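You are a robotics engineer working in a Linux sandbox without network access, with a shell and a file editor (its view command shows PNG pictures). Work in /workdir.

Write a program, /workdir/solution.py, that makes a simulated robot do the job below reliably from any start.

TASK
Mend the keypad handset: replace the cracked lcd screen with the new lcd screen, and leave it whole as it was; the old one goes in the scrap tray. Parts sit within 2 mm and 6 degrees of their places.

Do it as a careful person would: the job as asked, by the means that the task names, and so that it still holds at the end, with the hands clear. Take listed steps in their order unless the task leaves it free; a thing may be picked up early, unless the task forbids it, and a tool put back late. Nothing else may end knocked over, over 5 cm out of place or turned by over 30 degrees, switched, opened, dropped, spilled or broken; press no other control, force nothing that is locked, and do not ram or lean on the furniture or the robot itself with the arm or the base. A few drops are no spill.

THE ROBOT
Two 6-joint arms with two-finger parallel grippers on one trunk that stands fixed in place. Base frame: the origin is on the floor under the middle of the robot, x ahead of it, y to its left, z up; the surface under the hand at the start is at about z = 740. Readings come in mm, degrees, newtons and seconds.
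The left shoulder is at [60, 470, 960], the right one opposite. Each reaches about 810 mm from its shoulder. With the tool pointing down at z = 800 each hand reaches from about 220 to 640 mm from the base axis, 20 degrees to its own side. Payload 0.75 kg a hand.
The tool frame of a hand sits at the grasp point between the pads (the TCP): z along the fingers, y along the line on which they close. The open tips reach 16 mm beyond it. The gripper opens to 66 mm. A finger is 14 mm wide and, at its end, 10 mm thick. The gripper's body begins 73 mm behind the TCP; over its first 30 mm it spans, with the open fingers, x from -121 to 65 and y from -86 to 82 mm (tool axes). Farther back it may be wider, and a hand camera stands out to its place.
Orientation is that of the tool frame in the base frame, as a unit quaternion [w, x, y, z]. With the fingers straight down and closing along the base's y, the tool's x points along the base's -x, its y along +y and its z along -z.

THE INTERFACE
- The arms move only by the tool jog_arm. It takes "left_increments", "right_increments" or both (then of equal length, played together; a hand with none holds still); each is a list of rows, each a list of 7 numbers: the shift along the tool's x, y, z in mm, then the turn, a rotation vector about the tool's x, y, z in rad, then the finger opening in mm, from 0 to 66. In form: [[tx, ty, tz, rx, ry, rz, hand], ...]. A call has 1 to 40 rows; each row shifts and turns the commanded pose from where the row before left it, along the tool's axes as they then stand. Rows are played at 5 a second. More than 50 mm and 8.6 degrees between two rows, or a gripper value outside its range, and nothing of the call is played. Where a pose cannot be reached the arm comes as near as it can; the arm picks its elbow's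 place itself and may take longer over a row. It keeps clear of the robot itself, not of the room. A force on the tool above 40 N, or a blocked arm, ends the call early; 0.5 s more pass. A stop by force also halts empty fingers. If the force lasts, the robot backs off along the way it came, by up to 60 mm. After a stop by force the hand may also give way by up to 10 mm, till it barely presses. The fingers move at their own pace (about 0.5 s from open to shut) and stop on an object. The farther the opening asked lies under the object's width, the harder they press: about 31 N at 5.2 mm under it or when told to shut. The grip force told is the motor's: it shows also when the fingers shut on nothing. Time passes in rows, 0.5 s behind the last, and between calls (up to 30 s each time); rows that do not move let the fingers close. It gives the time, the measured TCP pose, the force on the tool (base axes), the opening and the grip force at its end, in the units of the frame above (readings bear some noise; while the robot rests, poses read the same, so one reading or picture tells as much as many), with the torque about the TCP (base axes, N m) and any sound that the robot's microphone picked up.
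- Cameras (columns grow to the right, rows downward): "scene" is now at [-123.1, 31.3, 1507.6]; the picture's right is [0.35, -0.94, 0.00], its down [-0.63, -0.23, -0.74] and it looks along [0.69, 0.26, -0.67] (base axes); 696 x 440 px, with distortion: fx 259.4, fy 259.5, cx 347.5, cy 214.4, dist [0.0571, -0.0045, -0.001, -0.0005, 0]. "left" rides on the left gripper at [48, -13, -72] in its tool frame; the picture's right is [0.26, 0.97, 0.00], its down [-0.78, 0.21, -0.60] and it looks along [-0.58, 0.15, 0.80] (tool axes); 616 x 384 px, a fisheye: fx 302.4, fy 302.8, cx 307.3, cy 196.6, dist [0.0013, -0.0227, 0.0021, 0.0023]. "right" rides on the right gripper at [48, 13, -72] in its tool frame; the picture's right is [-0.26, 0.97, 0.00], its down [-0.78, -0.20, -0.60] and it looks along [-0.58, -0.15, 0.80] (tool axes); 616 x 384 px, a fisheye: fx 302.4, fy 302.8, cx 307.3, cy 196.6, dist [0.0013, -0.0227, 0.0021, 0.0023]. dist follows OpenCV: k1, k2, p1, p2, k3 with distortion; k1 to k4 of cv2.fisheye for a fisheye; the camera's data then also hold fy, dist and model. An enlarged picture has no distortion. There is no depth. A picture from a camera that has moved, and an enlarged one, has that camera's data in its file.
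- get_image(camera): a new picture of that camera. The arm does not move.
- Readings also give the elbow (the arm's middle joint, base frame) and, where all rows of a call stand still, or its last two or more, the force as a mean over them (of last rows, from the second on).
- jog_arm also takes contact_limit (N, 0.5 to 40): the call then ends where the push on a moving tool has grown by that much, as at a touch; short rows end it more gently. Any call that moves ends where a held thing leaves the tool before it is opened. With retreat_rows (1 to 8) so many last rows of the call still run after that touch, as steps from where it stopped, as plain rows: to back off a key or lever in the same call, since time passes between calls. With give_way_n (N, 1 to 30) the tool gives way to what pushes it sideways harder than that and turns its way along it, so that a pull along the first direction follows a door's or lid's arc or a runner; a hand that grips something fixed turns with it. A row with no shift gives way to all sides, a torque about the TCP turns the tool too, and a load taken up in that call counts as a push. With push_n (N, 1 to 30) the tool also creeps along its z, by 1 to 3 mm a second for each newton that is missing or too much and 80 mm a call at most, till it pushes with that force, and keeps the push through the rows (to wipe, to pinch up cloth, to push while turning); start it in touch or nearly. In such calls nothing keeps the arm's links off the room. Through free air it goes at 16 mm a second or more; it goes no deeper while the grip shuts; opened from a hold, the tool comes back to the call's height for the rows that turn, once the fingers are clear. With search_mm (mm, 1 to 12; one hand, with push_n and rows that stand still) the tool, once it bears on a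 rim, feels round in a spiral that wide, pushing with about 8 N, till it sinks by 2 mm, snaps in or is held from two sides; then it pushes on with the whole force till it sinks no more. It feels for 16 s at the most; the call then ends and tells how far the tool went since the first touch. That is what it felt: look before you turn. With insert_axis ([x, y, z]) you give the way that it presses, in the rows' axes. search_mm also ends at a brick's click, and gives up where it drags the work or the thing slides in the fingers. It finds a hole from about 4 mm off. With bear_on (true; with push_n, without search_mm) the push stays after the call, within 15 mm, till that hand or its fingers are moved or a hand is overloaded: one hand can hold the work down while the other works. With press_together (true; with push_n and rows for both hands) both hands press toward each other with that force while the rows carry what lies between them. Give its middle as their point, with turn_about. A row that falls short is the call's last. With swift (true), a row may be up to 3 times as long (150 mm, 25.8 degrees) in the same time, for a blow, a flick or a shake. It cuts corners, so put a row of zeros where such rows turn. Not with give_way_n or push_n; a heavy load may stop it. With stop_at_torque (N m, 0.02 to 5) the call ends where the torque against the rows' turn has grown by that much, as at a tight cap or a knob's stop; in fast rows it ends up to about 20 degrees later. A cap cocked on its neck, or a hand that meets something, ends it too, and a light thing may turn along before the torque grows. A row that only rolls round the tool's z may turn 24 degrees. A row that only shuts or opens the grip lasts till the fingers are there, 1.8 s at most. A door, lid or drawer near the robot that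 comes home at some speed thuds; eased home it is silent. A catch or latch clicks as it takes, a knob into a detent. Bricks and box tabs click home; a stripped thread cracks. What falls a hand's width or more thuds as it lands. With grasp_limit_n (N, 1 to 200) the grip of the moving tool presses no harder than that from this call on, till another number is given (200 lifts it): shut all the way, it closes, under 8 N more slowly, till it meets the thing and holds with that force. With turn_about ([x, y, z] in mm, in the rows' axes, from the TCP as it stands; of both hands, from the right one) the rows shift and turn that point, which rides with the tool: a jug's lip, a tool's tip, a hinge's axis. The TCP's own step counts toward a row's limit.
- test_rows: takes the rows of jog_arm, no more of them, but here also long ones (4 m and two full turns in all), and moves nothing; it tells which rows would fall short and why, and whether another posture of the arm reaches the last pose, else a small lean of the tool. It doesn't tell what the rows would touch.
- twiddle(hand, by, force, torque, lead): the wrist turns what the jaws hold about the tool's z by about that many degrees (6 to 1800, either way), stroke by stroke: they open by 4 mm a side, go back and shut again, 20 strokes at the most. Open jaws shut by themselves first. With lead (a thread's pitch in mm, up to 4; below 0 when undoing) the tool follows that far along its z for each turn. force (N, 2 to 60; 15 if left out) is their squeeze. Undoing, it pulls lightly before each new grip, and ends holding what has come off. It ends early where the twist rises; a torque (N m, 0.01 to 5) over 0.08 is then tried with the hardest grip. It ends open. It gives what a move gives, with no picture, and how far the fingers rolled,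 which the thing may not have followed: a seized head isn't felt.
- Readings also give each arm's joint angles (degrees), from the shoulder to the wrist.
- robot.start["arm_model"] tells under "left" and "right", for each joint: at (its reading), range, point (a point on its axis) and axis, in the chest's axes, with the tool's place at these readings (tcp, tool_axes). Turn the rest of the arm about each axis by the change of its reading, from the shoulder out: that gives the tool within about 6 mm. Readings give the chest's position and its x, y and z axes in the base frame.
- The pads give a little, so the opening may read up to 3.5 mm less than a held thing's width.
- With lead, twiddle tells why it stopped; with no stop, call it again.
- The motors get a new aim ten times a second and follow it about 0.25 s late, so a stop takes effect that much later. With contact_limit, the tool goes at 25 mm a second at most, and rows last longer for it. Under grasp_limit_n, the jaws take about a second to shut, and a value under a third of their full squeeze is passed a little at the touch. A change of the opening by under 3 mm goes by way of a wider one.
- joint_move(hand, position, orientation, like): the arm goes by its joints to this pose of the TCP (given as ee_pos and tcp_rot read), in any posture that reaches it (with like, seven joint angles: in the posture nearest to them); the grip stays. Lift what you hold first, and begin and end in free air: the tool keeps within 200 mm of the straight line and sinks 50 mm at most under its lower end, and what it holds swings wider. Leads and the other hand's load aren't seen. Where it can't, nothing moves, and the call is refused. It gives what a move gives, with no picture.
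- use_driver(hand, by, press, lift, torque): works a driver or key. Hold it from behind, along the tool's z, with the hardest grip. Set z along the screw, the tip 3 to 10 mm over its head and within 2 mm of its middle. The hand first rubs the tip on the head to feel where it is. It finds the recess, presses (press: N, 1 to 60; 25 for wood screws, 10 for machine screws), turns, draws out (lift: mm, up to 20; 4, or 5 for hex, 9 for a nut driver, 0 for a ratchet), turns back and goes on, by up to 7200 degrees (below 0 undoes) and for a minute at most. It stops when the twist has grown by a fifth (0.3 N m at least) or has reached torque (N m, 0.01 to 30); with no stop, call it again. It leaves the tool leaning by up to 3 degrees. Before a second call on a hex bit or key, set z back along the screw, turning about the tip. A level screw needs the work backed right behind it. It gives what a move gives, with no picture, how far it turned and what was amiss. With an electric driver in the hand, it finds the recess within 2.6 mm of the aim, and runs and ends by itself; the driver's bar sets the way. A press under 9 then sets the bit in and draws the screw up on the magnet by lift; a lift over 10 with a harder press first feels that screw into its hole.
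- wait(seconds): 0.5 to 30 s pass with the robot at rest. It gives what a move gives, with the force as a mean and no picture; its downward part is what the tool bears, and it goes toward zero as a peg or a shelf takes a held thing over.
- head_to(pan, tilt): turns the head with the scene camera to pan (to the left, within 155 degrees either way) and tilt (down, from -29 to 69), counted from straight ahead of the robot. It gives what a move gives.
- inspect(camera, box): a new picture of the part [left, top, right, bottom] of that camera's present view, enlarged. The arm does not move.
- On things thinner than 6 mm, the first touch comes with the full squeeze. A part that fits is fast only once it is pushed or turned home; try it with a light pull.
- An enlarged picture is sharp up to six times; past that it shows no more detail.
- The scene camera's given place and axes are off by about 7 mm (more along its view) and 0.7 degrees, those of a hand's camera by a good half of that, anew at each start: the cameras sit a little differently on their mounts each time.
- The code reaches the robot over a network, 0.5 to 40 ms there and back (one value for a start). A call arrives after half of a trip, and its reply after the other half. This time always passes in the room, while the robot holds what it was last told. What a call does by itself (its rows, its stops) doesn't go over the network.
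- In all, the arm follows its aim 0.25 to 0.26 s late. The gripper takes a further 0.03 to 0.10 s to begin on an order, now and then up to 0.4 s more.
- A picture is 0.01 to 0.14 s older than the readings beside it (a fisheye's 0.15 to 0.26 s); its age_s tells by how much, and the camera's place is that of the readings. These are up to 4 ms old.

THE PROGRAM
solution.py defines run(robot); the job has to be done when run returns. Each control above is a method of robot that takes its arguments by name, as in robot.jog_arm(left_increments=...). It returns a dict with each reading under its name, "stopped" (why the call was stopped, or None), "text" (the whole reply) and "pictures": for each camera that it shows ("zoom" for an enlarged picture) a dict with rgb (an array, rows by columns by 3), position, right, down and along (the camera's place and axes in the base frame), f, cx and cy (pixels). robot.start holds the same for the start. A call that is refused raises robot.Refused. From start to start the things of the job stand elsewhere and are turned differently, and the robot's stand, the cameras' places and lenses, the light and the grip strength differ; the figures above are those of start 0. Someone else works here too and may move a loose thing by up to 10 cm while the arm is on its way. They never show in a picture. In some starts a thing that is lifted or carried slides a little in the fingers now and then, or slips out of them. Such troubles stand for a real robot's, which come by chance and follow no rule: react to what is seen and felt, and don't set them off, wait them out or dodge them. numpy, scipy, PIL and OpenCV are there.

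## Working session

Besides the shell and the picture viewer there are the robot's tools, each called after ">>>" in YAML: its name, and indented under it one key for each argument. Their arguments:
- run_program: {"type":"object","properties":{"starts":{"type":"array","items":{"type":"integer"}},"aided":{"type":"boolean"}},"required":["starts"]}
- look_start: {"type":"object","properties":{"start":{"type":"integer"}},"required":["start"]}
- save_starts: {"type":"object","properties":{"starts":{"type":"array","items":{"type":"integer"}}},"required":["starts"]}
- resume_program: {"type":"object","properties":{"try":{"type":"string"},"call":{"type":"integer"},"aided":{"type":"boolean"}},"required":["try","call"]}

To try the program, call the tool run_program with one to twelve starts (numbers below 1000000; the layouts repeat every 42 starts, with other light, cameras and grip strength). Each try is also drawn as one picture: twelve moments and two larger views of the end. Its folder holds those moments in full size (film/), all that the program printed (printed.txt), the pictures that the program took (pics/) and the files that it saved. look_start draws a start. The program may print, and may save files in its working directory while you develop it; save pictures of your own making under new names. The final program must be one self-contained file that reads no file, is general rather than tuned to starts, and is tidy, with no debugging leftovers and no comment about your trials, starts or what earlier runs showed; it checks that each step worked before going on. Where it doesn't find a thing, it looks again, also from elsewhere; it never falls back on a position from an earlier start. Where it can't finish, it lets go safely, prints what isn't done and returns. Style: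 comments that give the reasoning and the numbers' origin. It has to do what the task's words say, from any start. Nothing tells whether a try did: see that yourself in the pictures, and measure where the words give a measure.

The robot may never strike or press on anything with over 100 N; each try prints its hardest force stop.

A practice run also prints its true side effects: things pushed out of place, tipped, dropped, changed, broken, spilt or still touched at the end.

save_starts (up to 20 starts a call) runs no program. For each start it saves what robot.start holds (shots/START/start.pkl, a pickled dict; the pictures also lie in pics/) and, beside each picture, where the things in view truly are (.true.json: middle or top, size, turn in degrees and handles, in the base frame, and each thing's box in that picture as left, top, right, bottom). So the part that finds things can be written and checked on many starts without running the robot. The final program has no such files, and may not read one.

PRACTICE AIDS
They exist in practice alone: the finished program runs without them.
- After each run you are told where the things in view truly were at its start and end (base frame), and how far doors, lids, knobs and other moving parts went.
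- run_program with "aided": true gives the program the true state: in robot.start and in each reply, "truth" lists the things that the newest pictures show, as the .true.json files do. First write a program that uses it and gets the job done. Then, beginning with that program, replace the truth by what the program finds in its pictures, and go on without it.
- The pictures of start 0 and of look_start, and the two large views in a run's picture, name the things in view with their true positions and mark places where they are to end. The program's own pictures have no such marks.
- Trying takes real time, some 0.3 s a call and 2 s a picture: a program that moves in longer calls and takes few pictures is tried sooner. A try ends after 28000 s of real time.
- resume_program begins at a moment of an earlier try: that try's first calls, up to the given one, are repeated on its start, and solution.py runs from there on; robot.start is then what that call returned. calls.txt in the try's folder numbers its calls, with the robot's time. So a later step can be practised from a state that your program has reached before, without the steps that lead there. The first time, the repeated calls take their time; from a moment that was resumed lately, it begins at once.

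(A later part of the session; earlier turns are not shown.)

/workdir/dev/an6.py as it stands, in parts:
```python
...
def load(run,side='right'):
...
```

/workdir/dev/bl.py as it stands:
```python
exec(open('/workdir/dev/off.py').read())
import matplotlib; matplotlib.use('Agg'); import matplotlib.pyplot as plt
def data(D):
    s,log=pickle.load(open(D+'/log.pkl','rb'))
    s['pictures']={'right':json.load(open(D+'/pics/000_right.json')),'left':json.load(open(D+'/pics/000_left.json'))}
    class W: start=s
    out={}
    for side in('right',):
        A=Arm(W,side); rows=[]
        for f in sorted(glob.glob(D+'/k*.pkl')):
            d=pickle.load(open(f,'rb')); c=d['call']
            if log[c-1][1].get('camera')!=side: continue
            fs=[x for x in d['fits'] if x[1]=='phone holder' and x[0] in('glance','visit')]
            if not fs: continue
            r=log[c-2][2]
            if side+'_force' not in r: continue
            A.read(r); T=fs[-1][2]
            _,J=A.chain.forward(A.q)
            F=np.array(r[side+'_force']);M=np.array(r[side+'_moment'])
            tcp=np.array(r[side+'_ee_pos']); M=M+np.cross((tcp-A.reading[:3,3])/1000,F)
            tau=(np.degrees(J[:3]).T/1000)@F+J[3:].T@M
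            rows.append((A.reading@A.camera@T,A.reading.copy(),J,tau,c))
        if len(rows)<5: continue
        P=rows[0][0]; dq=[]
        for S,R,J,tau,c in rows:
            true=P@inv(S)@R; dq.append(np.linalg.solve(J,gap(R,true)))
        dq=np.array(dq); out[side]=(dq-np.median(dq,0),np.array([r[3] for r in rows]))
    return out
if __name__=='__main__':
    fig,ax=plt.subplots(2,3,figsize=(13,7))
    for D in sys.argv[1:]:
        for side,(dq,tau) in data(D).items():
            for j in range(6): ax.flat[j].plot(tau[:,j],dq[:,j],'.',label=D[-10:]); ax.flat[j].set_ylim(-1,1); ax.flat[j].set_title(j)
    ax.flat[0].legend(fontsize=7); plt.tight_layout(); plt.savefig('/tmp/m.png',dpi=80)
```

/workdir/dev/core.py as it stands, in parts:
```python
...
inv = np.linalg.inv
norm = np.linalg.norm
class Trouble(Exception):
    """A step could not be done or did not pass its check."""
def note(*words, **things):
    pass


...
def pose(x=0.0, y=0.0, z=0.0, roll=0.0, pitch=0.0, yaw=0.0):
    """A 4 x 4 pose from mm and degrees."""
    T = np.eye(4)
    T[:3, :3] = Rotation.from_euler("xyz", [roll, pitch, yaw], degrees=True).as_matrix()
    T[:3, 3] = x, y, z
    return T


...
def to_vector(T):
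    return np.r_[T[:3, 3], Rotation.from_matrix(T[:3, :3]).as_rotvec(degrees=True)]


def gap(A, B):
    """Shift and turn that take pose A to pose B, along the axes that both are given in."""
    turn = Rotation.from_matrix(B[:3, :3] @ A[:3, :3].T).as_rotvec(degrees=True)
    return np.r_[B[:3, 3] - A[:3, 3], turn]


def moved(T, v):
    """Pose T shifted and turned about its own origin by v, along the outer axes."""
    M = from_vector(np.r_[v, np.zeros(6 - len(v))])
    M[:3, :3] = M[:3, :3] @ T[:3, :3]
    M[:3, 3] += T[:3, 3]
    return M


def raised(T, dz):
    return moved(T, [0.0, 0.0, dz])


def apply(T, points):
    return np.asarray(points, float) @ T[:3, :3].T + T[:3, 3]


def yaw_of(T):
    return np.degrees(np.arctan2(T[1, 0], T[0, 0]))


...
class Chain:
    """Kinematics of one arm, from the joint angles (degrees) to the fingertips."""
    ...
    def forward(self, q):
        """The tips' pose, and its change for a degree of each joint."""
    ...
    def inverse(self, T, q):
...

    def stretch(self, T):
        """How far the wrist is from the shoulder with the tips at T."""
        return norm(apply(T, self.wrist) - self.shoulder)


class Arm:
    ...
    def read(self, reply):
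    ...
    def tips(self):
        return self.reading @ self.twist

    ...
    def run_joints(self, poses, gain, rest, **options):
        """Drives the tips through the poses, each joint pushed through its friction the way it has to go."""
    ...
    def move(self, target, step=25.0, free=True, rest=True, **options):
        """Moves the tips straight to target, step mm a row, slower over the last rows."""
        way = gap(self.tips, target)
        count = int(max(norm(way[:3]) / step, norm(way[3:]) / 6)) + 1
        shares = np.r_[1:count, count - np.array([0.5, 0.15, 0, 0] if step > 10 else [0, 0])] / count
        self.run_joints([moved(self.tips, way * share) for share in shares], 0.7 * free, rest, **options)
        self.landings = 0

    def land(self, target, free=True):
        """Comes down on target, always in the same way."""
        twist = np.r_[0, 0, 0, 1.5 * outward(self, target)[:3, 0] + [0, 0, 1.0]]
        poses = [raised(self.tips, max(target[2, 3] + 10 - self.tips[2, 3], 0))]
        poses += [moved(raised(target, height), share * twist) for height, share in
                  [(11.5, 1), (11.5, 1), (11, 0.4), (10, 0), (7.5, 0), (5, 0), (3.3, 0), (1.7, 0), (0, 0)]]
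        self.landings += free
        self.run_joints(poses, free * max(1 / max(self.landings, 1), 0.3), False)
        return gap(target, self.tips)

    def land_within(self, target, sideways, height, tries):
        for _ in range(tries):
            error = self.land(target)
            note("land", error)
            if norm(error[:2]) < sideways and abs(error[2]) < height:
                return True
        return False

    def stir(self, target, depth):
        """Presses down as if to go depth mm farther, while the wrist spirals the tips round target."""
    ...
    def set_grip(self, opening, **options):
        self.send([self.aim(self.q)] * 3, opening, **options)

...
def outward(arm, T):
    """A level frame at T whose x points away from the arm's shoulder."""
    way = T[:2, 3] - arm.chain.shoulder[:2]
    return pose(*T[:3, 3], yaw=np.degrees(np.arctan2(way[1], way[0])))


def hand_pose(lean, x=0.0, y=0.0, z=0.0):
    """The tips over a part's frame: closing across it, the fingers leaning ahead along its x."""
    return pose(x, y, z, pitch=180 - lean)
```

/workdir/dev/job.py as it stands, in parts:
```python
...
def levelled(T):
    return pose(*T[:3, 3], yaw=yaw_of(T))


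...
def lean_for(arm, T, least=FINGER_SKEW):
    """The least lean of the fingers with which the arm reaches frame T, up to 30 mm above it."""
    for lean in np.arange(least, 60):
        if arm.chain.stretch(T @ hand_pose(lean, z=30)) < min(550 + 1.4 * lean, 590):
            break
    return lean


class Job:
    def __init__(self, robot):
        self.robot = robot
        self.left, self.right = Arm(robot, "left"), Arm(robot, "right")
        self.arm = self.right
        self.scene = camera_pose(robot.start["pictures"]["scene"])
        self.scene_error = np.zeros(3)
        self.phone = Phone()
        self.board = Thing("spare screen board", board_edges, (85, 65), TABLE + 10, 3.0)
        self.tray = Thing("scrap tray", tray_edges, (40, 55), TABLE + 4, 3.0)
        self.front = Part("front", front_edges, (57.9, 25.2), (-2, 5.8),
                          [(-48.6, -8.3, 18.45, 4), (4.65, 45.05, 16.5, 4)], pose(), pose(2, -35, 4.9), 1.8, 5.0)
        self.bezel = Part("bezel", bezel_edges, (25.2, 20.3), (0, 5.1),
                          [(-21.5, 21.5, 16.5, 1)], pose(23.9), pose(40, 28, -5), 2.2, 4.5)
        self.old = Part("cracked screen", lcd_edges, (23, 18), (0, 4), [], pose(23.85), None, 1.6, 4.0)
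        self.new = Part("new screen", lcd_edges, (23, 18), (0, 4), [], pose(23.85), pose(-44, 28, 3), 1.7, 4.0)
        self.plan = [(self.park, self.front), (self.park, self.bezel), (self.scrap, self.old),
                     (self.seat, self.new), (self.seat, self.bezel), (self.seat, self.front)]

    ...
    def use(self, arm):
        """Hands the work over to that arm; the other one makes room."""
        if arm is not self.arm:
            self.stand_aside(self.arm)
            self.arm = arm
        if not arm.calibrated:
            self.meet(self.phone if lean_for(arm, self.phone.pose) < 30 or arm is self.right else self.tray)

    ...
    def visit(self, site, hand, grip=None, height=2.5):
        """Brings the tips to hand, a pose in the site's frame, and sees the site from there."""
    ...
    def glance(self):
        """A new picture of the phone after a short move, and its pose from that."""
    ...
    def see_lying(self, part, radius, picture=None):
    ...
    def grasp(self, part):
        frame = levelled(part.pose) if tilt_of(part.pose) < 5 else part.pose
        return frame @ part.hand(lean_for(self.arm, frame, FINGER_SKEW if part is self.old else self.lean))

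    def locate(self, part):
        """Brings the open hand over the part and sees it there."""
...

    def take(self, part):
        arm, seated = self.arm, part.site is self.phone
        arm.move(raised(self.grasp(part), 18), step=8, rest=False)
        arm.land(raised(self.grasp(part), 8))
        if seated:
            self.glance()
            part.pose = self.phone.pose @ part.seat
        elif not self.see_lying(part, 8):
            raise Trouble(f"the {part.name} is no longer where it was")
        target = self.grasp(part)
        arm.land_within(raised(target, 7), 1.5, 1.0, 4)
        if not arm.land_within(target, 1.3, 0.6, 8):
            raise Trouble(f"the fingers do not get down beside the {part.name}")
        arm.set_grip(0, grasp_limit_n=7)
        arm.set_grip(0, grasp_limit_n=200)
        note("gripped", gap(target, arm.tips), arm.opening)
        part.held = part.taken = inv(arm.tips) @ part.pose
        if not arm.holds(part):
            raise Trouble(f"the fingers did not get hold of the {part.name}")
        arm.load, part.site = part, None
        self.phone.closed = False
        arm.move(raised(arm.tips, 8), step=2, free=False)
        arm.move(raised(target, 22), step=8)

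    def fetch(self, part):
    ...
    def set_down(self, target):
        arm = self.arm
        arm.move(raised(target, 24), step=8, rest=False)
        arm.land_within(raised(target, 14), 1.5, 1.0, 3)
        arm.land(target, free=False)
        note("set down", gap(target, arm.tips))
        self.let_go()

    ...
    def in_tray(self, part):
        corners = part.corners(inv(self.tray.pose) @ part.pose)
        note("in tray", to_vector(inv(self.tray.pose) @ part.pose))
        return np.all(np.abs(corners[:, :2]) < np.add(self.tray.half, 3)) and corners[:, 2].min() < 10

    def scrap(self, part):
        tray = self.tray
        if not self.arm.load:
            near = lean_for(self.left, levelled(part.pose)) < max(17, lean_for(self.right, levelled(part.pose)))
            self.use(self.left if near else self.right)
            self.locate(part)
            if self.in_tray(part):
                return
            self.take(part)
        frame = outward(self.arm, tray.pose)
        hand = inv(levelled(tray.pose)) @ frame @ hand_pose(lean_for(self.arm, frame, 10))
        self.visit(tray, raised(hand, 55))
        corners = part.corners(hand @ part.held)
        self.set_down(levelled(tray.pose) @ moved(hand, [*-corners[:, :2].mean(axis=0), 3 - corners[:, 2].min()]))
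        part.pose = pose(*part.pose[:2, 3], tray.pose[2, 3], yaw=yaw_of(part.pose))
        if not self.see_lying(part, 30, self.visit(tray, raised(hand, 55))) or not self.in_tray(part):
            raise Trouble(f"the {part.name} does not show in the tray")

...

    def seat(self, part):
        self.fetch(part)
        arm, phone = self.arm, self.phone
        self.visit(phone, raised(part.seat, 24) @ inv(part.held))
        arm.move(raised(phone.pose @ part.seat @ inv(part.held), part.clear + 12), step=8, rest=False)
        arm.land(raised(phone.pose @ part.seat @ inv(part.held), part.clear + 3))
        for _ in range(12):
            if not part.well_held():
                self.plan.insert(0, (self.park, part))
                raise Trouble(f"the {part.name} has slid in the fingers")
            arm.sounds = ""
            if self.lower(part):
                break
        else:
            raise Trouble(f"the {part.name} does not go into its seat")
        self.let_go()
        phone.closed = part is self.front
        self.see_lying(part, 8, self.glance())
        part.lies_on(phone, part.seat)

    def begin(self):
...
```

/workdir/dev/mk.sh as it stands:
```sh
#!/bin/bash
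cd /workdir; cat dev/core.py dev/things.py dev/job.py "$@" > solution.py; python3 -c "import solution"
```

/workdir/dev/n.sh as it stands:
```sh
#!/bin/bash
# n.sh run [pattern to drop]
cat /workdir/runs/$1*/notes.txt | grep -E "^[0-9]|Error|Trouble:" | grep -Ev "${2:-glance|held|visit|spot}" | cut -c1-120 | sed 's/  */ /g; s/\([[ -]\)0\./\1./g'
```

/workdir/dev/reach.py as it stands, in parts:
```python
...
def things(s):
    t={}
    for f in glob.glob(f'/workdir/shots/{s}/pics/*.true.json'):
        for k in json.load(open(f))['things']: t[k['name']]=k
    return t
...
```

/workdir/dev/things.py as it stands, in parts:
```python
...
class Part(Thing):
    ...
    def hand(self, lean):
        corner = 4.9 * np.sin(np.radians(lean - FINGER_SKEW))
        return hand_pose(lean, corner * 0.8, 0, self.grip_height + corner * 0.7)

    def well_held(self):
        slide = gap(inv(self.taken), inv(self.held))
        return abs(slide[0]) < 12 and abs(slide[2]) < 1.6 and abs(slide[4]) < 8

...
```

View /tmp/m.png

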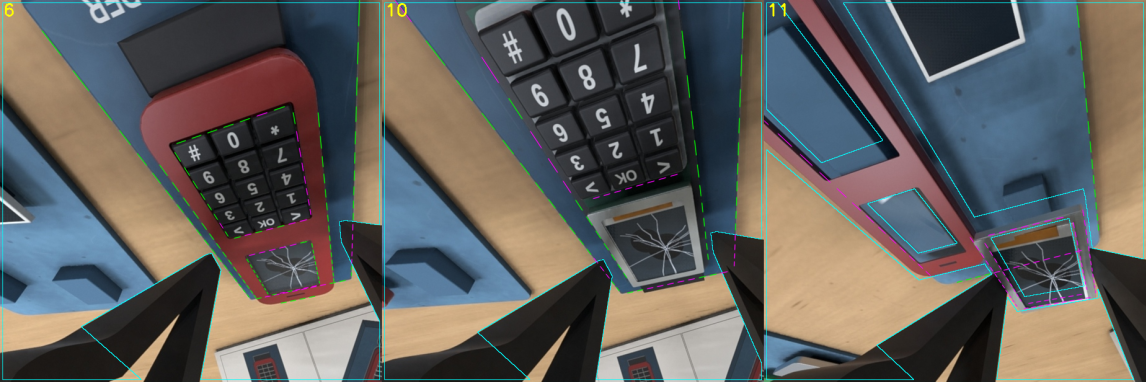

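```bash
cd /workdir && python3 - <<'E'
s=open('dev/bl.py').read()
s=s.replace("import matplotlib; matplotlib.use('Agg'); import matplotlib.pyplot as plt\n","")
s=s.replace("""            true=P@inv(S)@R; dq.append(np.linalg.solve(J,gap(R,true)))
        dq=np.array(dq); out[side]=(dq-np.median(dq,0),np.array([r[3] for r in rows]))""","""            true=P@inv(S)@R; dq.append(gap(R,true))
        dq=np.array(dq); out[side]=(dq-np.median(dq,0),np.array([r[3] for r in rows]),np.array([r[2] for r in rows]),[r[4] for r in rows],outward(A,P)[:3,:3],np.array([(inv(P)@r[1])[2,3] for r in rows]))""")
s=s[:s.index("if __name__")]+'''
if __name__=='__main__':
    for D in sys.argv[1:]:
        e,tau,J,c,O,h=data(D)['right']
        print(D)
        for i in range(len(e)): print('%3d h%2.0f'%(c[i],h[i]),np.r_[e[i,:3]@O,e[i,3:]@O],tau[i])
'''
open('dev/bl.py','w').write(s)
E
python3 dev/bl.py runs/021* runs/025_start1 | sed 's/  */ /g; s/\([[ -]\)0\./\1./g'
```

```text
runs/021_start0
 14 h28 [-.64 .31 .29 -.08 -.05 .07] [-.18 1.59 1.60 .13 .68 .03]
 27 h26 [-.40 -.11 .00 .16 .07 .01] [-.05 .89 .14 .05 -.25 -.01]
 30 h11 [.15 -.17 .03 -.02 -.03 -.01] [-.70 1.22 3.75 .25 2.73 .06]
 33 h 2 [.40 -.28 .06 -.10 -.11 -.01] [-.94 1.53 2.89 .17 1.65 .09]
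 38 h25 [-.51 .16 -.50 -.12 -.08 .11] [-.33 3.00 1.62 .18 .13 .07]
 51 h26 [-.68 -.11 .39 .04 .07 .03] [-.18 1.27 1.36 .17 .61 .06]
 54 h 9 [.02 .02 -.23 .00 -.00 .01] [-1.08 1.44 3.74 .14 2.63 .03]
 57 h 2 [.51 -.64 -.35 -.07 -.01 -.10] [-.73 .09 -.71 -.27 -.41 -.09]
 62 h37 [-1.13 .59 -1.77 -.03 -.10 .07] [-.32 2.06 3.25 .32 1.94 .05]
 75 h26 [-.54 .33 .07 .06 .04 .00] [.19 -.07 -1.13 -.02 -1.00 -.03]
 78 h10 [.16 -.22 .11 .02 -.03 -.07] [-.68 1.20 3.71 .19 2.69 .04]
 81 h 7 [.04 -.11 .19 .01 .01 -.04] [.26 -.25 -.02 .09 .07 -.03]
 86 h30 [-.35 1.11 -1.75 .13 .12 -.00] [.84 -.07 -3.44 -.10 -3.04 -.04]
 99 h26 [-.20 -.39 -.37 .05 .07 .00] [.26 .70 -.92 .04 -1.00 -.00]
102 h 8 [.07 .03 -.00 -.04 -.01 -.00] [-1.27 1.16 3.55 .04 2.57 .03]
105 h-0 [.26 -.30 .16 .02 .04 -.09] [.59 -3.27 -3.50 -.17 -1.54 -.04]
110 h27 [-.42 .70 -1.00 .15 -.03 .08] [.12 2.75 2.57 .53 1.02 .07]
runs/025_start1
 14 h30 [.16 -.34 .53 -.04 -.00 .07] [.28 .82 .45 .02 -.01 -.07]
 19 h29 [.35 -.07 .43 .00 -.05 .03] [.01 1.32 1.92 .16 1.14 -.03]
 22 h13 [.70 .63 .45 .03 -.09 .19] [.19 -1.50 -.75 -.00 .02 -.04]
 41 h30 [-.24 -.86 -.03 -.07 .00 -.14] [-.22 -1.13 -2.02 -.12 -1.34 -.06]
 44 h13 [.00 .00 -.27 .02 .02 -.06] [-.14 -1.72 -1.38 -.15 -.45 -.06]
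 63 h33 [-.23 -.95 .00 -.09 -.00 -.14] [.31 .23 -.64 .12 -.68 .01]
 66 h 9 [-.21 .22 -.06 .04 .03 -.00] [-.21 -.73 .27 -.10 .56 -.07]
110 h24 [-.05 -.47 -.34 -.00 -.03 -.13] [-.21 1.82 3.41 .22 2.33 .03]
115 h 7 [.09 .12 .17 .01 -.01 -.08] [-.37 -1.66 -1.19 -.18 -.30 -.05]
118 h 3 [.00 .32 .07 .02 -.02 -.04] [.44 -3.16 -1.89 .00 -.45 .06]
122 h29 [-.13 -.87 -.05 -.01 .04 -.16] [.01 1.01 .22 .11 -.31 .03]
138 h27 [-.19 -.69 -.23 -.03 .01 -.11] [.10 .79 .86 .18 .48 .02]
142 h 8 [-.11 .11 -.26 -.01 .02 .01] [.25 -1.61 -.94 -.03 -.11 -.09]
144 h 7 [-.20 .26 -.25 -.04 .05 .02] [-.28 -2.72 -.78 -.25 .59 -.10]
146 h 9 [-.20 .17 -.11 -.01 .01 -.04] [-.14 -2.03 -1.68 -.13 -.61 -.06]
149 h 3 [-.20 .25 -.08 -.01 .01 .00] [.70 -2.99 -2.38 .15 -.95 .06]
153 h28 [.52 -.56 -.25 .06 -.11 -.13] [-.11 1.32 1.68 .18 .96 .07]
170 h22 [.20 -.04 .17 .05 .05 .08] [.17 .58 .15 .09 -.08 -.06]
175 h 7 [.50 .67 .58 .07 -.06 .14] [-.06 -1.58 -.98 -.14 -.13 -.09]
177 h 7 [.28 .82 .48 .04 -.03 .08] [.44 -4.67 -1.38 -.21 .76 -.02]
180 h 7 [.32 .58 .34 .08 -.04 .09] [-.80 -1.49 -.66 -.29 .12 -.07]
185 h 3 [.41 .95 .05 .09 -.07 .17] [.45 -6.13 -4.53 -.25 -1.36 .03]
189 h27 [.15 -.24 .07 -.05 -.02 .00] [-.53 1.49 2.73 .10 1.74 .07]
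```

```bash
cd /workdir && cat > dev/x3.py <<'E'

def land3(self,target,P,R,n,H=5):
    radial = outward(self, target)[:3, 0]
    J=self.chain.forward(self.q)[1]
    vs=[np.r_[0,0,H,P*np.cross(radial,[0,0,1])+s*R*radial] for s in (1,-1)]
    v=max(vs,key=lambda v:(np.abs(np.linalg.solve(J,v))/[.33,1,1,1,1,1])[[0,3]].min())
    lift = max(target[2, 3] + 1.6*H - self.tips[2, 3], 0)
    poses = [raised(self.tips, lift)] + [moved(target, a*v) for a in [1.8,1.8,1.4,*np.linspace(1,0,n+1)]]
    self.landings += 1
    self.run_joints(poses, max(1 / max(self.landings, 1), 0.3), False)
    return gap(target, self.tips),np.linalg.solve(J,v)
def _mend(self):
    self.begin(); r=self.right; ph=self.phone
    self.visit(ph, raised(self.front.hand(self.lean), 30), 64)
    t=ph.pose@raised(self.front.hand(self.lean),9); O=outward(r,t)[:3,:3]; r.move(raised(t,10))
    for P,R,n in ((3,1.5,2),(2,1.5,4),(2,1.5,2),(1.2,1.2,2),(-2,1.5,3),(2,0,3)):
        r.landings=0;a=[];b=[]
        for k in range(10):
            e,d=land3(r,t,P,R,n); tw=r.twist; self.glance(); r.twist=tw
            a.append(e[:3]@O); b.append(ph.pose[:3,3]@O)
        a=np.array(a)[2:];b=np.array(b)[2:]
        print(P,R,n,'rms',np.sqrt((a**2).mean(0)),'seen',b.mean(0),b.std(0))
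    print(d)
Job.mend=_mend
E
dev/mk.sh dev/hook.py dev/x3.py
```

```text
(no output)
```

>>> run_program:
  starts: [0,3]
  aided: true

```text
start 0: the program ran to its end; ended at 199 s after 140 calls; force stops 0; side effects: none; picture: runs/026_start0/film.png
truly, at the start (base frame, mm): new lcd screen middle [358.0, -122.0, 755.0], turned -104.0 degrees; keypad middle [387.0, 0.0, 774.0], turned -90.0 degrees; phone front middle [415.0, 0.0, 772.0], turned -90.0 degrees; cracked lcd screen middle [439.0, 0.0, 772.0], turned -90.0 degrees; scrap top [416.0, 205.0, 744.0], turned -59.0 degrees; spare screen board middle [394.0, -160.0, 750.0], turned -104.0 degrees; scrap tray middle [416.0, 205.0, 751.0], turned -59.0 degrees; phone holder middle [415.0, 0.0, 753.0], turned -90.0 degrees; keypad phone leaflet middle [668.0, 77.0, 873.0], turned -74.0 degrees; replacement screen middle [355.0, -483.0, 754.0], turned -90.0 degrees
truly, at the end (base frame, mm): new lcd screen middle [358.0, -122.0, 755.0], turned -104.0 degrees; keypad phone middle [415.0, 0.0, 767.0], turned -90.0 degrees; keypad middle [387.0, 0.0, 774.0], turned -90.0 degrees; screen bezel middle [439.0, 0.0, 773.0], turned -90.0 degrees; phone front middle [415.0, 0.0, 772.0], turned -90.0 degrees; cracked lcd screen middle [439.0, 0.0, 772.0], turned -90.0 degrees; scrap top [416.0, 205.0, 744.0], turned -59.0 degrees; phone holder middle [415.0, 0.0, 753.0], turned -90.0 degrees; spare screen board middle [394.0, -160.0, 750.0], turned -104.0 degrees; scrap tray middle [416.0, 205.0, 751.0], turned -59.0 degrees; keypad phone leaflet middle [668.0, 77.0, 873.0], turned -74.0 degrees; folded blue t-shirt middle [455.0, 596.0, 769.0], turned -89.0 degrees; folded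 blue t-shirt middle [461.0, 588.0, 749.0], turned -91.0 degrees
3 1.5 2 rms [0.44 0.36 0.27] seen [251.68 -325.56 772.22] [0.11 0.10 0.09]
2 1.5 4 rms [0.34 0.55 0.45] seen [251.62 -325.65 772.18] [0.12 0.12 0.14]
2 1.5 2 rms [0.68 0.40 0.44] seen [251.81 -325.69 772.28] [0.36 0.13 0.25]
1.2 1.2 2 rms [0.58 0.42 0.46] seen [251.66 -325.65 772.14] [0.11 0.12 0.13]
-2 1.5 3 rms [0.42 0.41 0.77] seen [251.77 -325.71 772.24] [0.21 0.20 0.24]
2 0 3 rms [0.27 0.88 0.23] seen [251.78 -325.62 772.26] [0.18 0.16 0.25]
[0.07 -1.96 3.18 -0.89 -2.99 1.39]
calls 140 downs 0 stirs 0 lands 0 []

start 3: the program ran to its end; ended at 201 s after 140 calls; force stops 0; side effects: none; picture: runs/026_start3/film.png
truly, at the start (base frame, mm): new lcd screen middle [408.0, -206.0, 755.0], turned -91.0 degrees; keypad phone middle [465.0, -100.0, 767.0], turned -90.0 degrees; keypad middle [437.0, -100.0, 774.0], turned -90.0 degrees; screen bezel middle [489.0, -100.0, 773.0], turned -90.0 degrees; phone front middle [465.0, -100.0, 772.0], turned -90.0 degrees; cracked lcd screen middle [489.0, -100.0, 772.0], turned -90.0 degrees; scrap top [402.0, 105.0, 744.0], turned -87.0 degrees; spare screen board middle [451.0, -235.0, 750.0], turned -91.0 degrees; scrap tray middle [402.0, 105.0, 751.0], turned -87.0 degrees; phone holder middle [465.0, -100.0, 753.0], turned -90.0 degrees; replacement screen middle [405.0, -583.0, 754.0], turned -90.0 degrees; pressure plate middle [565.0, -583.0, 757.0], turned -90.0 degrees; keypad phone leaflet middle [789.0, -232.0, 873.0], turned -106.0 degrees; purple phone middle [405.0, -675.0, 757.0], turned -90.0 degrees; phone board middle [485.0, -675.0, 746.0], turned -90.0 degrees; foam pad middle [565.0, -675.0, 755.0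], turned -90.0 degrees
truly, at the end (base frame, mm): new lcd screen middle [408.0, -206.0, 755.0], turned -91.0 degrees; keypad phone middle [465.0, -100.0, 767.0], turned -90.0 degrees; keypad middle [437.0, -100.0, 774.0], turned -90.0 degrees; screen bezel middle [489.0, -100.0, 773.0], turned -90.0 degrees; phone front middle [465.0, -100.0, 772.0], turned -90.0 degrees; cracked lcd screen middle [489.0, -100.0, 772.0], turned -90.0 degrees; scrap top [402.0, 105.0, 744.0], turned -87.0 degrees; phone holder middle [465.0, -100.0, 753.0], turned -90.0 degrees; spare screen board middle [451.0, -235.0, 750.0], turned -91.0 degrees; scrap tray middle [402.0, 105.0, 751.0], turned -87.0 degrees; keypad phone leaflet middle [789.0, -232.0, 873.0], turned -106.0 degrees; folded blue t-shirt middle [505.0, 496.0, 769.0], turned -89.0 degrees; folded blue t-shirt middle [511.0, 488.0, 749.0], turned -91.0 degrees
3 1.5 2 rms [0.24 0.35 0.33] seen [278.54 -390.02 769.66] [0.15 0.09 0.08]
2 1.5 4 rms [0.47 0.38 0.32] seen [278.49 -389.94 769.71] [0.15 0.25 0.23]
2 1.5 2 rms [0.35 0.39 0.43] seen [278.38 -389.88 769.68] [0.07 0.25 0.21]
1.2 1.2 2 rms [0.26 0.32 0.40] seen [278.50 -390.04 769.70] [0.09 0.08 0.07]
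-2 1.5 3 rms [0.48 0.50 0.27] seen [278.27 -390.08 769.61] [0.04 0.13 0.08]
2 0 3 rms [0.28 0.37 0.52] seen [278.48 -390.09 769.64] [0.09 0.06 0.21]
[0.02 -2.08 3.09 -0.20 -2.98 0.37]
calls 140 downs 0 stirs 0 lands 0 []
```

```bash
cd /workdir && grep -E "glance|visit" runs/026_start0/notes.txt | sed -n '1,5p;13,14p;23,30p' | cut -c1-100; python3 - <<'E'
import pickle,numpy as np
s,log=pickle.load(open('runs/025_start0/log.pkl','rb'))
for i in range(17,32):
    n,kw,d=log[i]
    if n=='jog_arm': print(i+1,d['time'],len(kw['right_increments']),d['right_ee_pos'],d['right_joint angles'],d['right_force'],d['right_moment'])
E
```

```text
14 k3 visit phone holder 108/133+0 [411.49 10.18 772.03 -0.02 0.19 0.58]
19 k5 visit phone holder 111/139+137 [411.74 9.94 771.85 -0.07 -0.02 0.84]
22 k6 glance phone holder 109/133+132 [411.50 10.05 772.10 0.05 0.03 0.81]
24 k7 glance phone holder 106/134+136 [411.38 10.10 772.33 0.02 0.00 0.84]
26 k8 glance phone holder 106/134+138 [411.39 10.08 772.34 -0.18 0.14 0.95]
42 k16 glance phone holder 110/133+131 [411.56 9.92 772.18 0.01 -0.04 0.82]
44 k17 glance phone holder 107/133+134 [411.72 9.87 772.09 -0.10 0.01 0.78]
62 k26 glance phone holder 107/133+133 [411.23 10.11 772.20 -0.01 -0.03 0.86]
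64 k27 glance phone holder 106/134+137 [411.30 10.18 771.99 0.03 0.01 0.85]
66 k28 glance phone holder 108/133+135 [411.42 9.82 772.01 -0.01 0.02 0.85]
68 k29 glance phone holder 108/133+133 [411.47 10.03 772.51 0.04 -0.01 0.85]
70 k30 glance phone holder 106/134+136 [411.86 10.85 772.75 0.25 0.23 0.96]
72 k31 glance phone holder 109/133+133 [411.30 10.07 772.38 0.00 0.04 0.85]
74 k32 glance phone holder 106/133+133 [411.31 10.18 772.29 0.05 -0.03 0.84]
76 k33 glance phone holder 109/133+131 [411.69 10.02 771.96 0.03 -0.04 0.87]
18 33.5 13 [408.7, 9.1, 817.8] [59.2, 50.2, 0.0, 59.4, -18.3, 60.1, 66.4] [-3.0, -4.5, -0.8] [0.15, 0.06, -0.08]
20 35.8 5 [413.2, 8.8, 807.1] [58.9, 51.3, 0.0, 59.5, -18.9, 58.5, 66.7] [-0.6, -0.8, 3.0] [0.09, 0.04, 0.1]
21 38.9 12 [409.0, 8.4, 795.0] [59.3, 52.1, 0.0, 60.3, -19.4, 57.5, 67.9] [-3.4, -6.8, 1.9] [0.08, 0.05, 0.01]
23 42.2 12 [409.4, 9.8, 796.4] [59.2, 52.3, 0.0, 59.5, -18.8, 58.0, 67.3] [-1.8, -2.6, 2.5] [-0.09, -0.01, 0.01]
24 45.2 12 [411.0, 9.8, 797.5] [59.2, 52.4, 0.0, 59.2, -19.0, 58.2, 67.2] [1.0, 1.1, 3.5] [-0.13, 0.14, -0.01]
25 48.1 12 [411.1, 8.6, 797.5] [59.1, 52.1, 0.0, 59.8, -19.0, 57.7, 67.3] [1.4, 1.8, 3.1] [-0.09, -0.01, -0.04]
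26 51.1 12 [410.3, 7.7, 793.9] [59.1, 52.4, 0.0, 59.9, -19.0, 57.7, 67.2] [-2.3, -4.1, 2.1] [0.06, 0.02, 0.1]
27 54.1 12 [411.1, 9.1, 789.5] [59.1, 52.9, 0.0, 59.8, -19.3, 56.9, 67.8] [0.4, -0.1, 2.6] [0.07, 0.03, 0.05]
28 57.0 12 [410.4, 9.1, 788.8] [59.2, 53.0, 0.0, 59.9, -19.3, 56.9, 67.6] [1.2, 0.9, 2.9] [-0.05, 0.09, -0.03]
29 60.0 12 [410.9, 8.6, 788.7] [59.1, 52.9, 0.0, 60.0, -19.2, 56.8, 67.6] [1.1, 1.6, 3.4] [-0.06, 0.13, -0.07]
30 61.2 3 [409.5, 9.9, 788.5] [59.2, 53.0, 0.0, 59.9, -19.0, 56.9, 67.5] [-3.2, -5.8, -0.6] [0.18, -0.02, -0.02]
31 62.3 3 [409.5, 9.8, 788.5] [59.1, 53.0, 0.0, 59.8, -18.8, 56.9, 67.4] [-3.9, -6.9, -0.1] [0.12, -0.33, -0.05]
32 64.8 10 [408.9, 9.7, 793.1] [59.1, 52.8, 0.0, 59.1, -18.4, 58.2, 66.9] [2.8, 4.7, -2.2] [0.05, 0.05, 0.06]
```

```bash
cd /workdir && dev/n.sh 025_start1 "spot|glance|held" | awk '$1>=63' | grep -v " land " | cut -c1-150; grep "out of reach" runs/025_start1/notes.txt
```

```text
63 k13 visit phone holder 66/68+138 [463.40 -50.29 770.29 .06 .10 -1.55]
63 in tray [-75.58 -138.12 25.79 -.00 .00 -30.83]
71 gripped [-.45 -.20 .15 -.01 .10 -.12] 34.7
77 k15 visit scrap tray 23/30+0 [499.07 109.07 746.67 .62 .30 25.98]
79 >> right hand out of reach, approached as far as the arm can: row 7 (row 7: joint 2 at its end (1 is at the shou
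79 TROUBLE the right arm was stopped: out of reach
81 ===== scrap cracked screen
83 k16 visit scrap tray 28/29+0 [499.37 108.41 746.53 .71 .26 26.00]
88 set down [1.58 2.44 7.45 .75 -.77 .08]
93 k17 visit scrap tray 34/38+0 [499.06 108.37 746.15 .63 .35 25.99]
93 k17 lying cracked screen 71/71+0 [34.12 165.80 -23.73 1.63 -1.23 52.88]
93 in tray [5.97 3.75 .41 .53 -1.58 25.19]
93 ===== seat new screen
95 k18 lying new screen 71/71+0 [-32.63 -131.68 -17.19 -.37 -.01 -10.05]
98 k19 lying new screen 71/71+0 [-32.23 -131.43 -17.41 -.45 -.14 -10.20]
105 gripped [-.26 .15 -.05 -.11 .06 .02] 34.6
110 k20 visit phone holder 48/48+139 [463.40 -50.51 770.59 -.02 .08 -1.57]
116 down [-.59 -.26 .63 -.02 -.21 .09] [-7.00 -8.40 2.90]
117 stirred [.11 .07 .33 .11 -.32 .10] [-.10 1.00 4.80]
118 at [.02 .02 .23 .11 -.32 .12]
122 k23 lying new screen 70/71+0 [23.83 -.02 .14 -.05 .11 .12]
122 ===== seat bezel
124 k24 lying bezel 67/67+0 [53.03 -140.64 -25.48 -.21 -.27 -9.74]
127 k25 lying bezel 62/67+0 [53.09 -140.67 -25.43 -.17 -.38 -9.98]
133 gripped [-1.10 -.68 .13 .05 .68 -.38] 39.9
138 k26 visit phone holder 51/52+139 [463.42 -50.35 770.45 -.01 .05 -1.58]
143 down [.15 2.03 3.53 .30 -.31 -.08] [-1.60 -2.40 5.70]
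144 at [.12 2.03 3.33 .26 -.35 .05]
147 down [-.05 .37 .99 .14 -.06 .05] [2.60 2.70 3.60]
148 >> heard: snap
148 stirred [-.15 .20 -.21 -.04 -.04 .12] [1.80 3.50 3.80]
149 at [-.06 .03 -.28 .08 -.25 .20]
153 k31 lying bezel 67/67+0 [23.65 .05 .04 -.03 .00 .16]
153 ===== seat front
155 k32 lying front 76/92+0 [5.29 -196.73 -15.86 .06 -.39 -11.27]
158 k33 lying front 74/92+0 [5.10 -197.07 -15.82 -.46 -.25 -11.35]
165 gripped [-1.57 1.05 -.46 .31 .39 .11] 49.1
170 k34 visit phone holder 29/36+115 [463.65 -50.86 770.58 .14 -.11 -1.83]
176 down [1.10 1.72 4.85 .14 -.59 .10] [-4.00 -3.00 9.60]
177 at [.78 1.68 4.84 .13 -.61 .06]
181 down [-.01 -.14 1.18 -.04 -.04 .04] [-1.60 -2.00 4.40]
182 >> heard: snap
182 stirred [.10 -.20 .47 .03 .02 .03] [-2.60 -3.10 4.50]
183 stirred [.07 -.10 .47 -.00 .14 .06] [-4.00 -3.80 5.50]
184 stirred [.10 -.13 .37 -.03 .28 -.04] [3.50 4.90 8.90]
185 at [.02 .02 .07 .23 .10 -.03]
189 k39 lying front 82/92+0 [-.03 -.01 .06 .20 .09 -.01]
79      >> right hand out of reach, approached as far as the arm can: row 7 (row 7: joint 2 at its end (1 is at the shoulder); short by 4.0 mm and 0.0 degrees)
79   TROUBLE the right arm was stopped: out of reach
```

```bash
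cd /workdir && cat dev/reach.py | head -30; python3 - <<'E'
import pickle,numpy as np
s,log=pickle.load(open('runs/025_start1/log.pkl','rb'))
for side in('left','right'): print(s['arm_model'][side]['range'])
for i in (76,77,78,84,85,86,87):
    n,kw,d=log[i]
    if n=='jog_arm': print(i+1,d['right_ee_pos'],d['right_joint angles'],d['right_elbow'])
E
ls shots | head -30 | tr '\n' ' '
```

```text
exec(open('/workdir/dev/off.py').read())
def things(s):
    t={}
    for f in glob.glob(f'/workdir/shots/{s}/pics/*.true.json'):
        for k in json.load(open(f))['things']: t[k['name']]=k
    return t
if __name__=='__main__':
  for s in range(20):
    st=pickle.load(open(f'/workdir/shots/{s}/start.pkl','rb')); t=things(s)
    C={a:Chain(st['arm_model'][a],np.array(st['chest position'])) for a in('left','right')}
    P=lambda n,z:pose(*t[n]['centre'][:2],z,yaw=t[n]['yaw']+90) if n in t else None
    H,B,T=P('phone holder',772),P('spare screen board',755),P('scrap tray',760)
    def lean(a,F,lim=590):
        for l in range(4,70):
            if C[a].stretch(F@hand_pose(l))<lim: return l
        return 99
    def radial(a,F):
        d=F[:3,3]-C[a].shoulder
        return lean(a,pose(*F[:3,3],yaw=np.degrees(np.arctan2(d[1],d[0]))))
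    f=lambda F:'(%4d %4d %4d)'%(F[0,3],F[1,3],yaw_of(F)) if F is not None else '      -         '
    print('%2d'%s,f(H),f(B),f(T),'LCD R/L',lean('right',H@pose(24)),lean('left',H@pose(24)),'| new R/L',lean('right',B@pose(-44,28)),lean('left',B@pose(-44,28)),'bez',lean('right',B@pose(40,28)),'| tray R/L',(radial('right',T),radial('left',T)) if T is not None else '', [ (n[:8],k['centre'][:2]) for n,k in t.items() if 'leaflet' in n and 'keypad' in n])
[[-175.0, 175.0], [-104.0, 70.0], [0.0, 0.0], [2.0, 178.0], [-175.0, 175.0], [-105.0, 126.0], [-175.0, 175.0]]
[[-175.0, 175.0], [-104.0, 70.0], [0.0, 0.0], [2.0, 178.0], [-175.0, 175.0], [-105.0, 126.0], [-175.0, 175.0]]
78 [496.4, 98.8, 796.7] [52.3, 70.2, 0.0, 29.0, 0.8, 44.4, 1.4] [244.1, -232.5, 1006.9]
79 [490.5, 100.1, 788.2] [52.9, 70.4, 0.0, 30.1, 0.3, 43.8, 2.0] [241.0, -228.9, 1003.3]
85 [495.3, 104.4, 789.9] [52.3, 69.1, 0.0, 33.8, 3.5, 37.7, -3.1] [242.1, -228.3, 1009.8]
86 [497.7, 104.9, 798.0] [52.1, 67.6, 0.0, 36.0, 3.8, 35.5, -3.5] [245.1, -234.9, 1019.6]
87 [495.0, 103.8, 793.0] [52.2, 68.1, 0.0, 35.5, 3.7, 36.6, -3.4] [244.4, -232.1, 1015.1]
88 [496.7, 104.6, 783.0] [52.1, 69.3, 0.0, 35.4, 3.9, 34.8, -3.5] [245.1, -231.6, 1010.3]
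0 1 10 11 12 13 14 15 16 17 18 19 2 3 4 5 6 7 8 9 
```

```bash
cd /workdir && cat > dev/reach2.py <<'E'
exec(open('/workdir/dev/reach.py').read().split("if __name__")[0])
for s in range(20):
    st=pickle.load(open(f'/workdir/shots/{s}/start.pkl','rb')); t=things(s)
    C={a:Chain(st['arm_model'][a],np.array(st['chest position'])) for a in('left','right')}
    P=lambda n,z:pose(*t[n]['centre'][:2],z,yaw=t[n]['yaw']+90) if n in t else None
    H,B,T=P('phone holder',772),P('spare screen board',755),P('scrap tray',744)
    def lean(a,F):
        for l in range(4,61,2):
            q=C[a].inverse(F@hand_pose(l),np.array([50,50,60,0,60,50.]))
            if C[a].stretch(F@hand_pose(l,z=30))<min(550+1.4*l,590) and q[1]<68: return '%d/%d/%d'%(l,q[1],q[2])
        return '--/%d'%q[1]
    def radial(a,F,h,back=0):
        d=F[:3,3]-C[a].shoulder
        return lean(a,pose(*F[:3,3],yaw=np.degrees(np.arctan2(d[1],d[0])))@pose(-back,0,h))
    print(s,H[:2,3].astype(int),'R',lean('right',H@pose(24)),'L',lean('left',H@pose(24)),'bez',lean('right',B@pose(40,28,-8)),'tray',*([T[:2,3].astype(int),radial('right',T,15),radial('right',T,30),radial('right',T,30,10)] if T is not None else []))
E
python3 dev/reach2.py
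```

```text
0 [415   0] R 18/56/52 L 18/56/52 bez 4/43/81 tray [416 205] --/73 --/70 60/67/48
1 [465 -50] R 14/56/52 L --/69 bez 4/48/72 tray [496 109] 42/67/41 40/67/37 38/65/40
2 [365 -50] R 4/46/70 L 22/60/46 bez 4/31/107 tray [403 137] 32/66/39 32/64/40 30/63/42
3 [ 465 -100] R 6/52/59 L --/90 bez 4/43/81 tray [402 105] 26/62/45 26/60/45 24/59/47
4 [365   0] R 10/53/58 L 10/53/58 bez 4/38/93 tray [390 197] 56/67/48 50/67/42 44/67/38
5 [365  50] R 22/60/46 L 4/46/70 bez 4/49/69 tray [365 198] 48/67/44 46/66/42 40/67/37
6 [365   0] R 10/53/58 L 10/52/58 bez 4/40/87 tray [323 161] 28/65/40 28/63/40 26/62/42
7 [415   0] R 18/56/52 L 18/56/52 bez 4/46/75 tray [361 173] 36/67/39 36/65/39 34/63/42
8 [465 -50] R 14/56/52 L --/69 bez 8/54/59 tray [480 140] 52/67/46 48/67/41 44/66/41
9 [365   0] R 10/53/58 L 10/53/58 bez 4/37/94 tray [316 139] 24/61/46 24/59/46 22/58/48
10 [ 365 -100] R 4/39/83 L --/74 bez 4/31/107 tray [382  98] 22/60/47 22/59/47 20/58/48
11 [465 -50] R 14/56/52 L --/69 bez 8/54/59 tray [500 115] 46/67/43 44/67/40 40/66/39
12 [ 415 -100] R 4/45/72 L --/81 bez 4/34/101 tray [435  80] 24/63/43 24/61/43 22/60/45
13 [ 465 -100] R 6/52/59 L --/94 bez 4/40/88 tray [475 108] 36/67/38 36/66/38 34/64/41
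14 [415   0] R 18/56/52 L 18/56/52 bez 4/41/85 tray [397 145] 34/65/41 34/64/41 30/64/39
15 [365 -50] R 4/46/70 L 22/60/46 bez 4/30/107 tray [356 127] 24/63/43 26/59/47 24/58/49
16 [415  50] R 30/65/38 L 6/52/58 bez 4/42/83 tray [375 229] --/74 --/72 --/68
17 [ 515 -150] R 8/52/58 L --/104 bez 4/41/87 tray [478  20] 20/60/48 20/58/48 18/57/49
18 [ 415 -150] R 4/39/83 L --/100 bez 4/33/102 tray [382  11] 8/53/59 8/52/59 6/51/60
19 [ 415 -100] R 4/45/72 L --/86 bez 4/31/106 tray [396  41] 14/56/54 14/55/54 12/54/55
```

```bash
cd /workdir && python3 - <<'E'
s=open('dev/core.py').read()
a=s.index('    def land(self'); b=s.index('    def land_within(self')
s=s[:a]+'''    def land(self, target, free=True):
        """Comes down on target, always in the same way."""
        radial = outward(self, target)[:3, 0]
        J = self.chain.forward(self.q)[1]
        tilts = [np.r_[0, 0, 0, 1.6 * np.cross(radial, [0, 0, 1]) + roll * radial] for roll in (1.4, -1.4)]
        tilt = max(tilts, key=lambda v: (np.abs(np.linalg.solve(J, v))[[0, 3]] * [3, 1]).min())
        poses = [raised(self.tips, max(target[2, 3] + 12 - self.tips[2, 3], 0))]
        poses += [moved(raised(target, height), share * tilt) for height, share in
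                  [(14, 2), (14, 2), (10.5, 1.6), (7.5, 1.25), (5, 0.95), (3, 0.65), (1.5, 0.35), (0, 0)]]
        self.landings += free
        self.run_joints(poses, free * max(1 / max(self.landings, 1), 0.3), False)
        return gap(target, self.tips)

'''+s[b:]
s=s.replace('''    def stretch(self, T):
        """How far the wrist is from the shoulder with the tips at T."""
        return norm(apply(T, self.wrist) - self.shoulder)
''','''    def reaches(self, T, lean):
        """Whether the tips get to T, and 30 mm above it, with the elbow bent and the shoulder off its stop."""
        if norm(apply(raised(T, 30), self.wrist) - self.shoulder) > min(550 + 1.4 * lean, 590):
            return False
        return self.inverse(T, self.at)[1] < self.range[1, 1] - 2
''')
open('dev/core.py','w').write(s)

s=open('dev/job.py').read()
s=s.replace("        if arm.chain.stretch(T @ hand_pose(lean, z=30)) < min(550 + 1.4 * lean, 590):","        if arm.chain.reaches(T @ hand_pose(lean), lean):")
s=s.replace("pose(2, -35, 4.9), 1.8, 5.0)","pose(2, -35, 4.9), 1.8, 6.5)").replace("pose(40, 28, -5), 2.2, 4.5)","pose(40, 28, -5), 2.2, 5.5)")
a=s.index('    def take(self'); b=s.index('        arm.set_grip(0, grasp_limit_n=7)')
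s=s[:a]+'''    def sight(self, part):
        """Sees the part anew from close by; returns how far the fingers are from their place at it."""
        if part.site is self.phone:
            self.glance()
            part.pose = self.phone.pose @ part.seat
        elif not self.see_lying(part, 8):
            raise Trouble(f"the {part.name} is no longer where it was")
        return gap(inv(part.pose) @ self.grasp(part), inv(part.pose) @ self.arm.tips)

    def take(self, part):
        arm = self.arm
        arm.move(raised(self.grasp(part), 22), step=8, rest=False)
        arm.land(raised(self.grasp(part), 9))
        self.sight(part)
        arm.land_within(raised(self.grasp(part), 7), 1.2, 1.0, 4)
        for attempt in range(12):
            arm.land(self.grasp(part))
            off = self.sight(part)
            note("beside", off)
            if np.all(np.abs(off[:3]) < np.array([1.2, 0.35, 0.5]) * (1 + attempt / 8)):
                break
        else:
            raise Trouble(f"the fingers do not get down beside the {part.name}")
        target = arm.tips
'''+s[b:]
s=s.replace('''        arm.move(raised(arm.tips, 8), step=2, free=False)
        arm.move(raised(target, 22), step=8)
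''','''        target = arm.tips
        arm.move(raised(target, 10), step=1.5, free=False, rest=False)
        arm.move(raised(target, 22), step=6)
''')
a=s.index('    def scrap(self'); b=s.index('    def seat(self')
s=s[:a]+'''    def over_tray(self, part):
        """The hand's pose, in the tray's frame, from which the held part has least far to fall."""
        tray = levelled(self.tray.pose)
        for drop, back in [(3, 0), (3, 8), (10, 8), (17, 8), (25, 8)]:
            for lean in range(10, 50, 2):
                hand = inv(tray) @ outward(self.arm, tray) @ hand_pose(lean, -back)
                corners = part.corners(hand @ part.held)
                hand = moved(hand, [*(hand[:2, 3] - corners[:, :2].mean(axis=0)), drop - corners[:, 2].min()])
                body = apply(tray @ hand, [61, 0, -88])
                if body[2] > self.phone.pose[2, 3] + 18 and self.arm.chain.reaches(tray @ hand, lean):
                    note("over tray", drop, back, lean)
                    return hand
        raise Trouble("the scrap tray is out of reach")

    def scrap(self, part):
        tray = self.tray
        if not self.arm.load:
            near = lean_for(self.left, levelled(part.pose)) < max(21, lean_for(self.right, levelled(part.pose)))
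            self.use(self.left if near else self.right)
            self.locate(part)
            if self.in_tray(part):
                return
            self.take(part)
        hand = self.over_tray(part)
        above = raised(hand, 58 - hand[2, 3])
        self.visit(tray, above)
        self.set_down(levelled(tray.pose) @ self.over_tray(part))
        part.pose = pose(*part.pose[:2, 3], tray.pose[2, 3], yaw=yaw_of(part.pose))
        if not self.see_lying(part, 30, self.visit(tray, above)) or not self.in_tray(part):
            raise Trouble(f"the {part.name} does not show in the tray")

    def seat_pose(self, part):
        return self.phone.pose @ part.seat @ inv(part.held)

    def lower(self, part):
        """One go at bringing the held part down into its seat; tells whether it got there."""
        arm = self.arm
        arm.land_within(raised(self.seat_pose(part), part.clear), 0.9, 1.0, 3)
        self.glance()
        if not part.well_held():
            return False
        note("down", arm.land(raised(self.seat_pose(part), -0.5), free=False), arm.force)
        for depth in (1.5, 2.5, 4.0, None):
            self.glance()
            at = to_vector(inv(self.phone.pose @ part.seat) @ arm.tips @ part.held)
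            note("at", at)
            if at[2] < 0.6 and norm(at[:2]) < 1.0 and (part is self.new or "snap" in arm.sounds):
                return True
            if depth is None or at[2] > 2.3 or norm(at[:2]) > 1.7:
                return False
            arm.stir(self.seat_pose(part), depth)
            note("stirred", arm.force)

'''+s[b:]
s=s.replace('''        arm.move(raised(phone.pose @ part.seat @ inv(part.held), part.clear + 12), step=8, rest=False)
        arm.land(raised(phone.pose @ part.seat @ inv(part.held), part.clear + 3))
''','''        arm.land(raised(self.seat_pose(part), part.clear + 4))
''')
s=s.replace('''        arm.move(raised(target, 24), step=8, rest=False)
        arm.land_within(raised(target, 14), 1.5, 1.0, 3)''','''        arm.move(raised(target, 26), step=8, rest=False)
        arm.land_within(raised(target, 14), 1.5, 1.0, 3)''')
open('dev/job.py','w').write(s)
E
dev/mk.sh dev/hook.py
```

```text
(no output)
```

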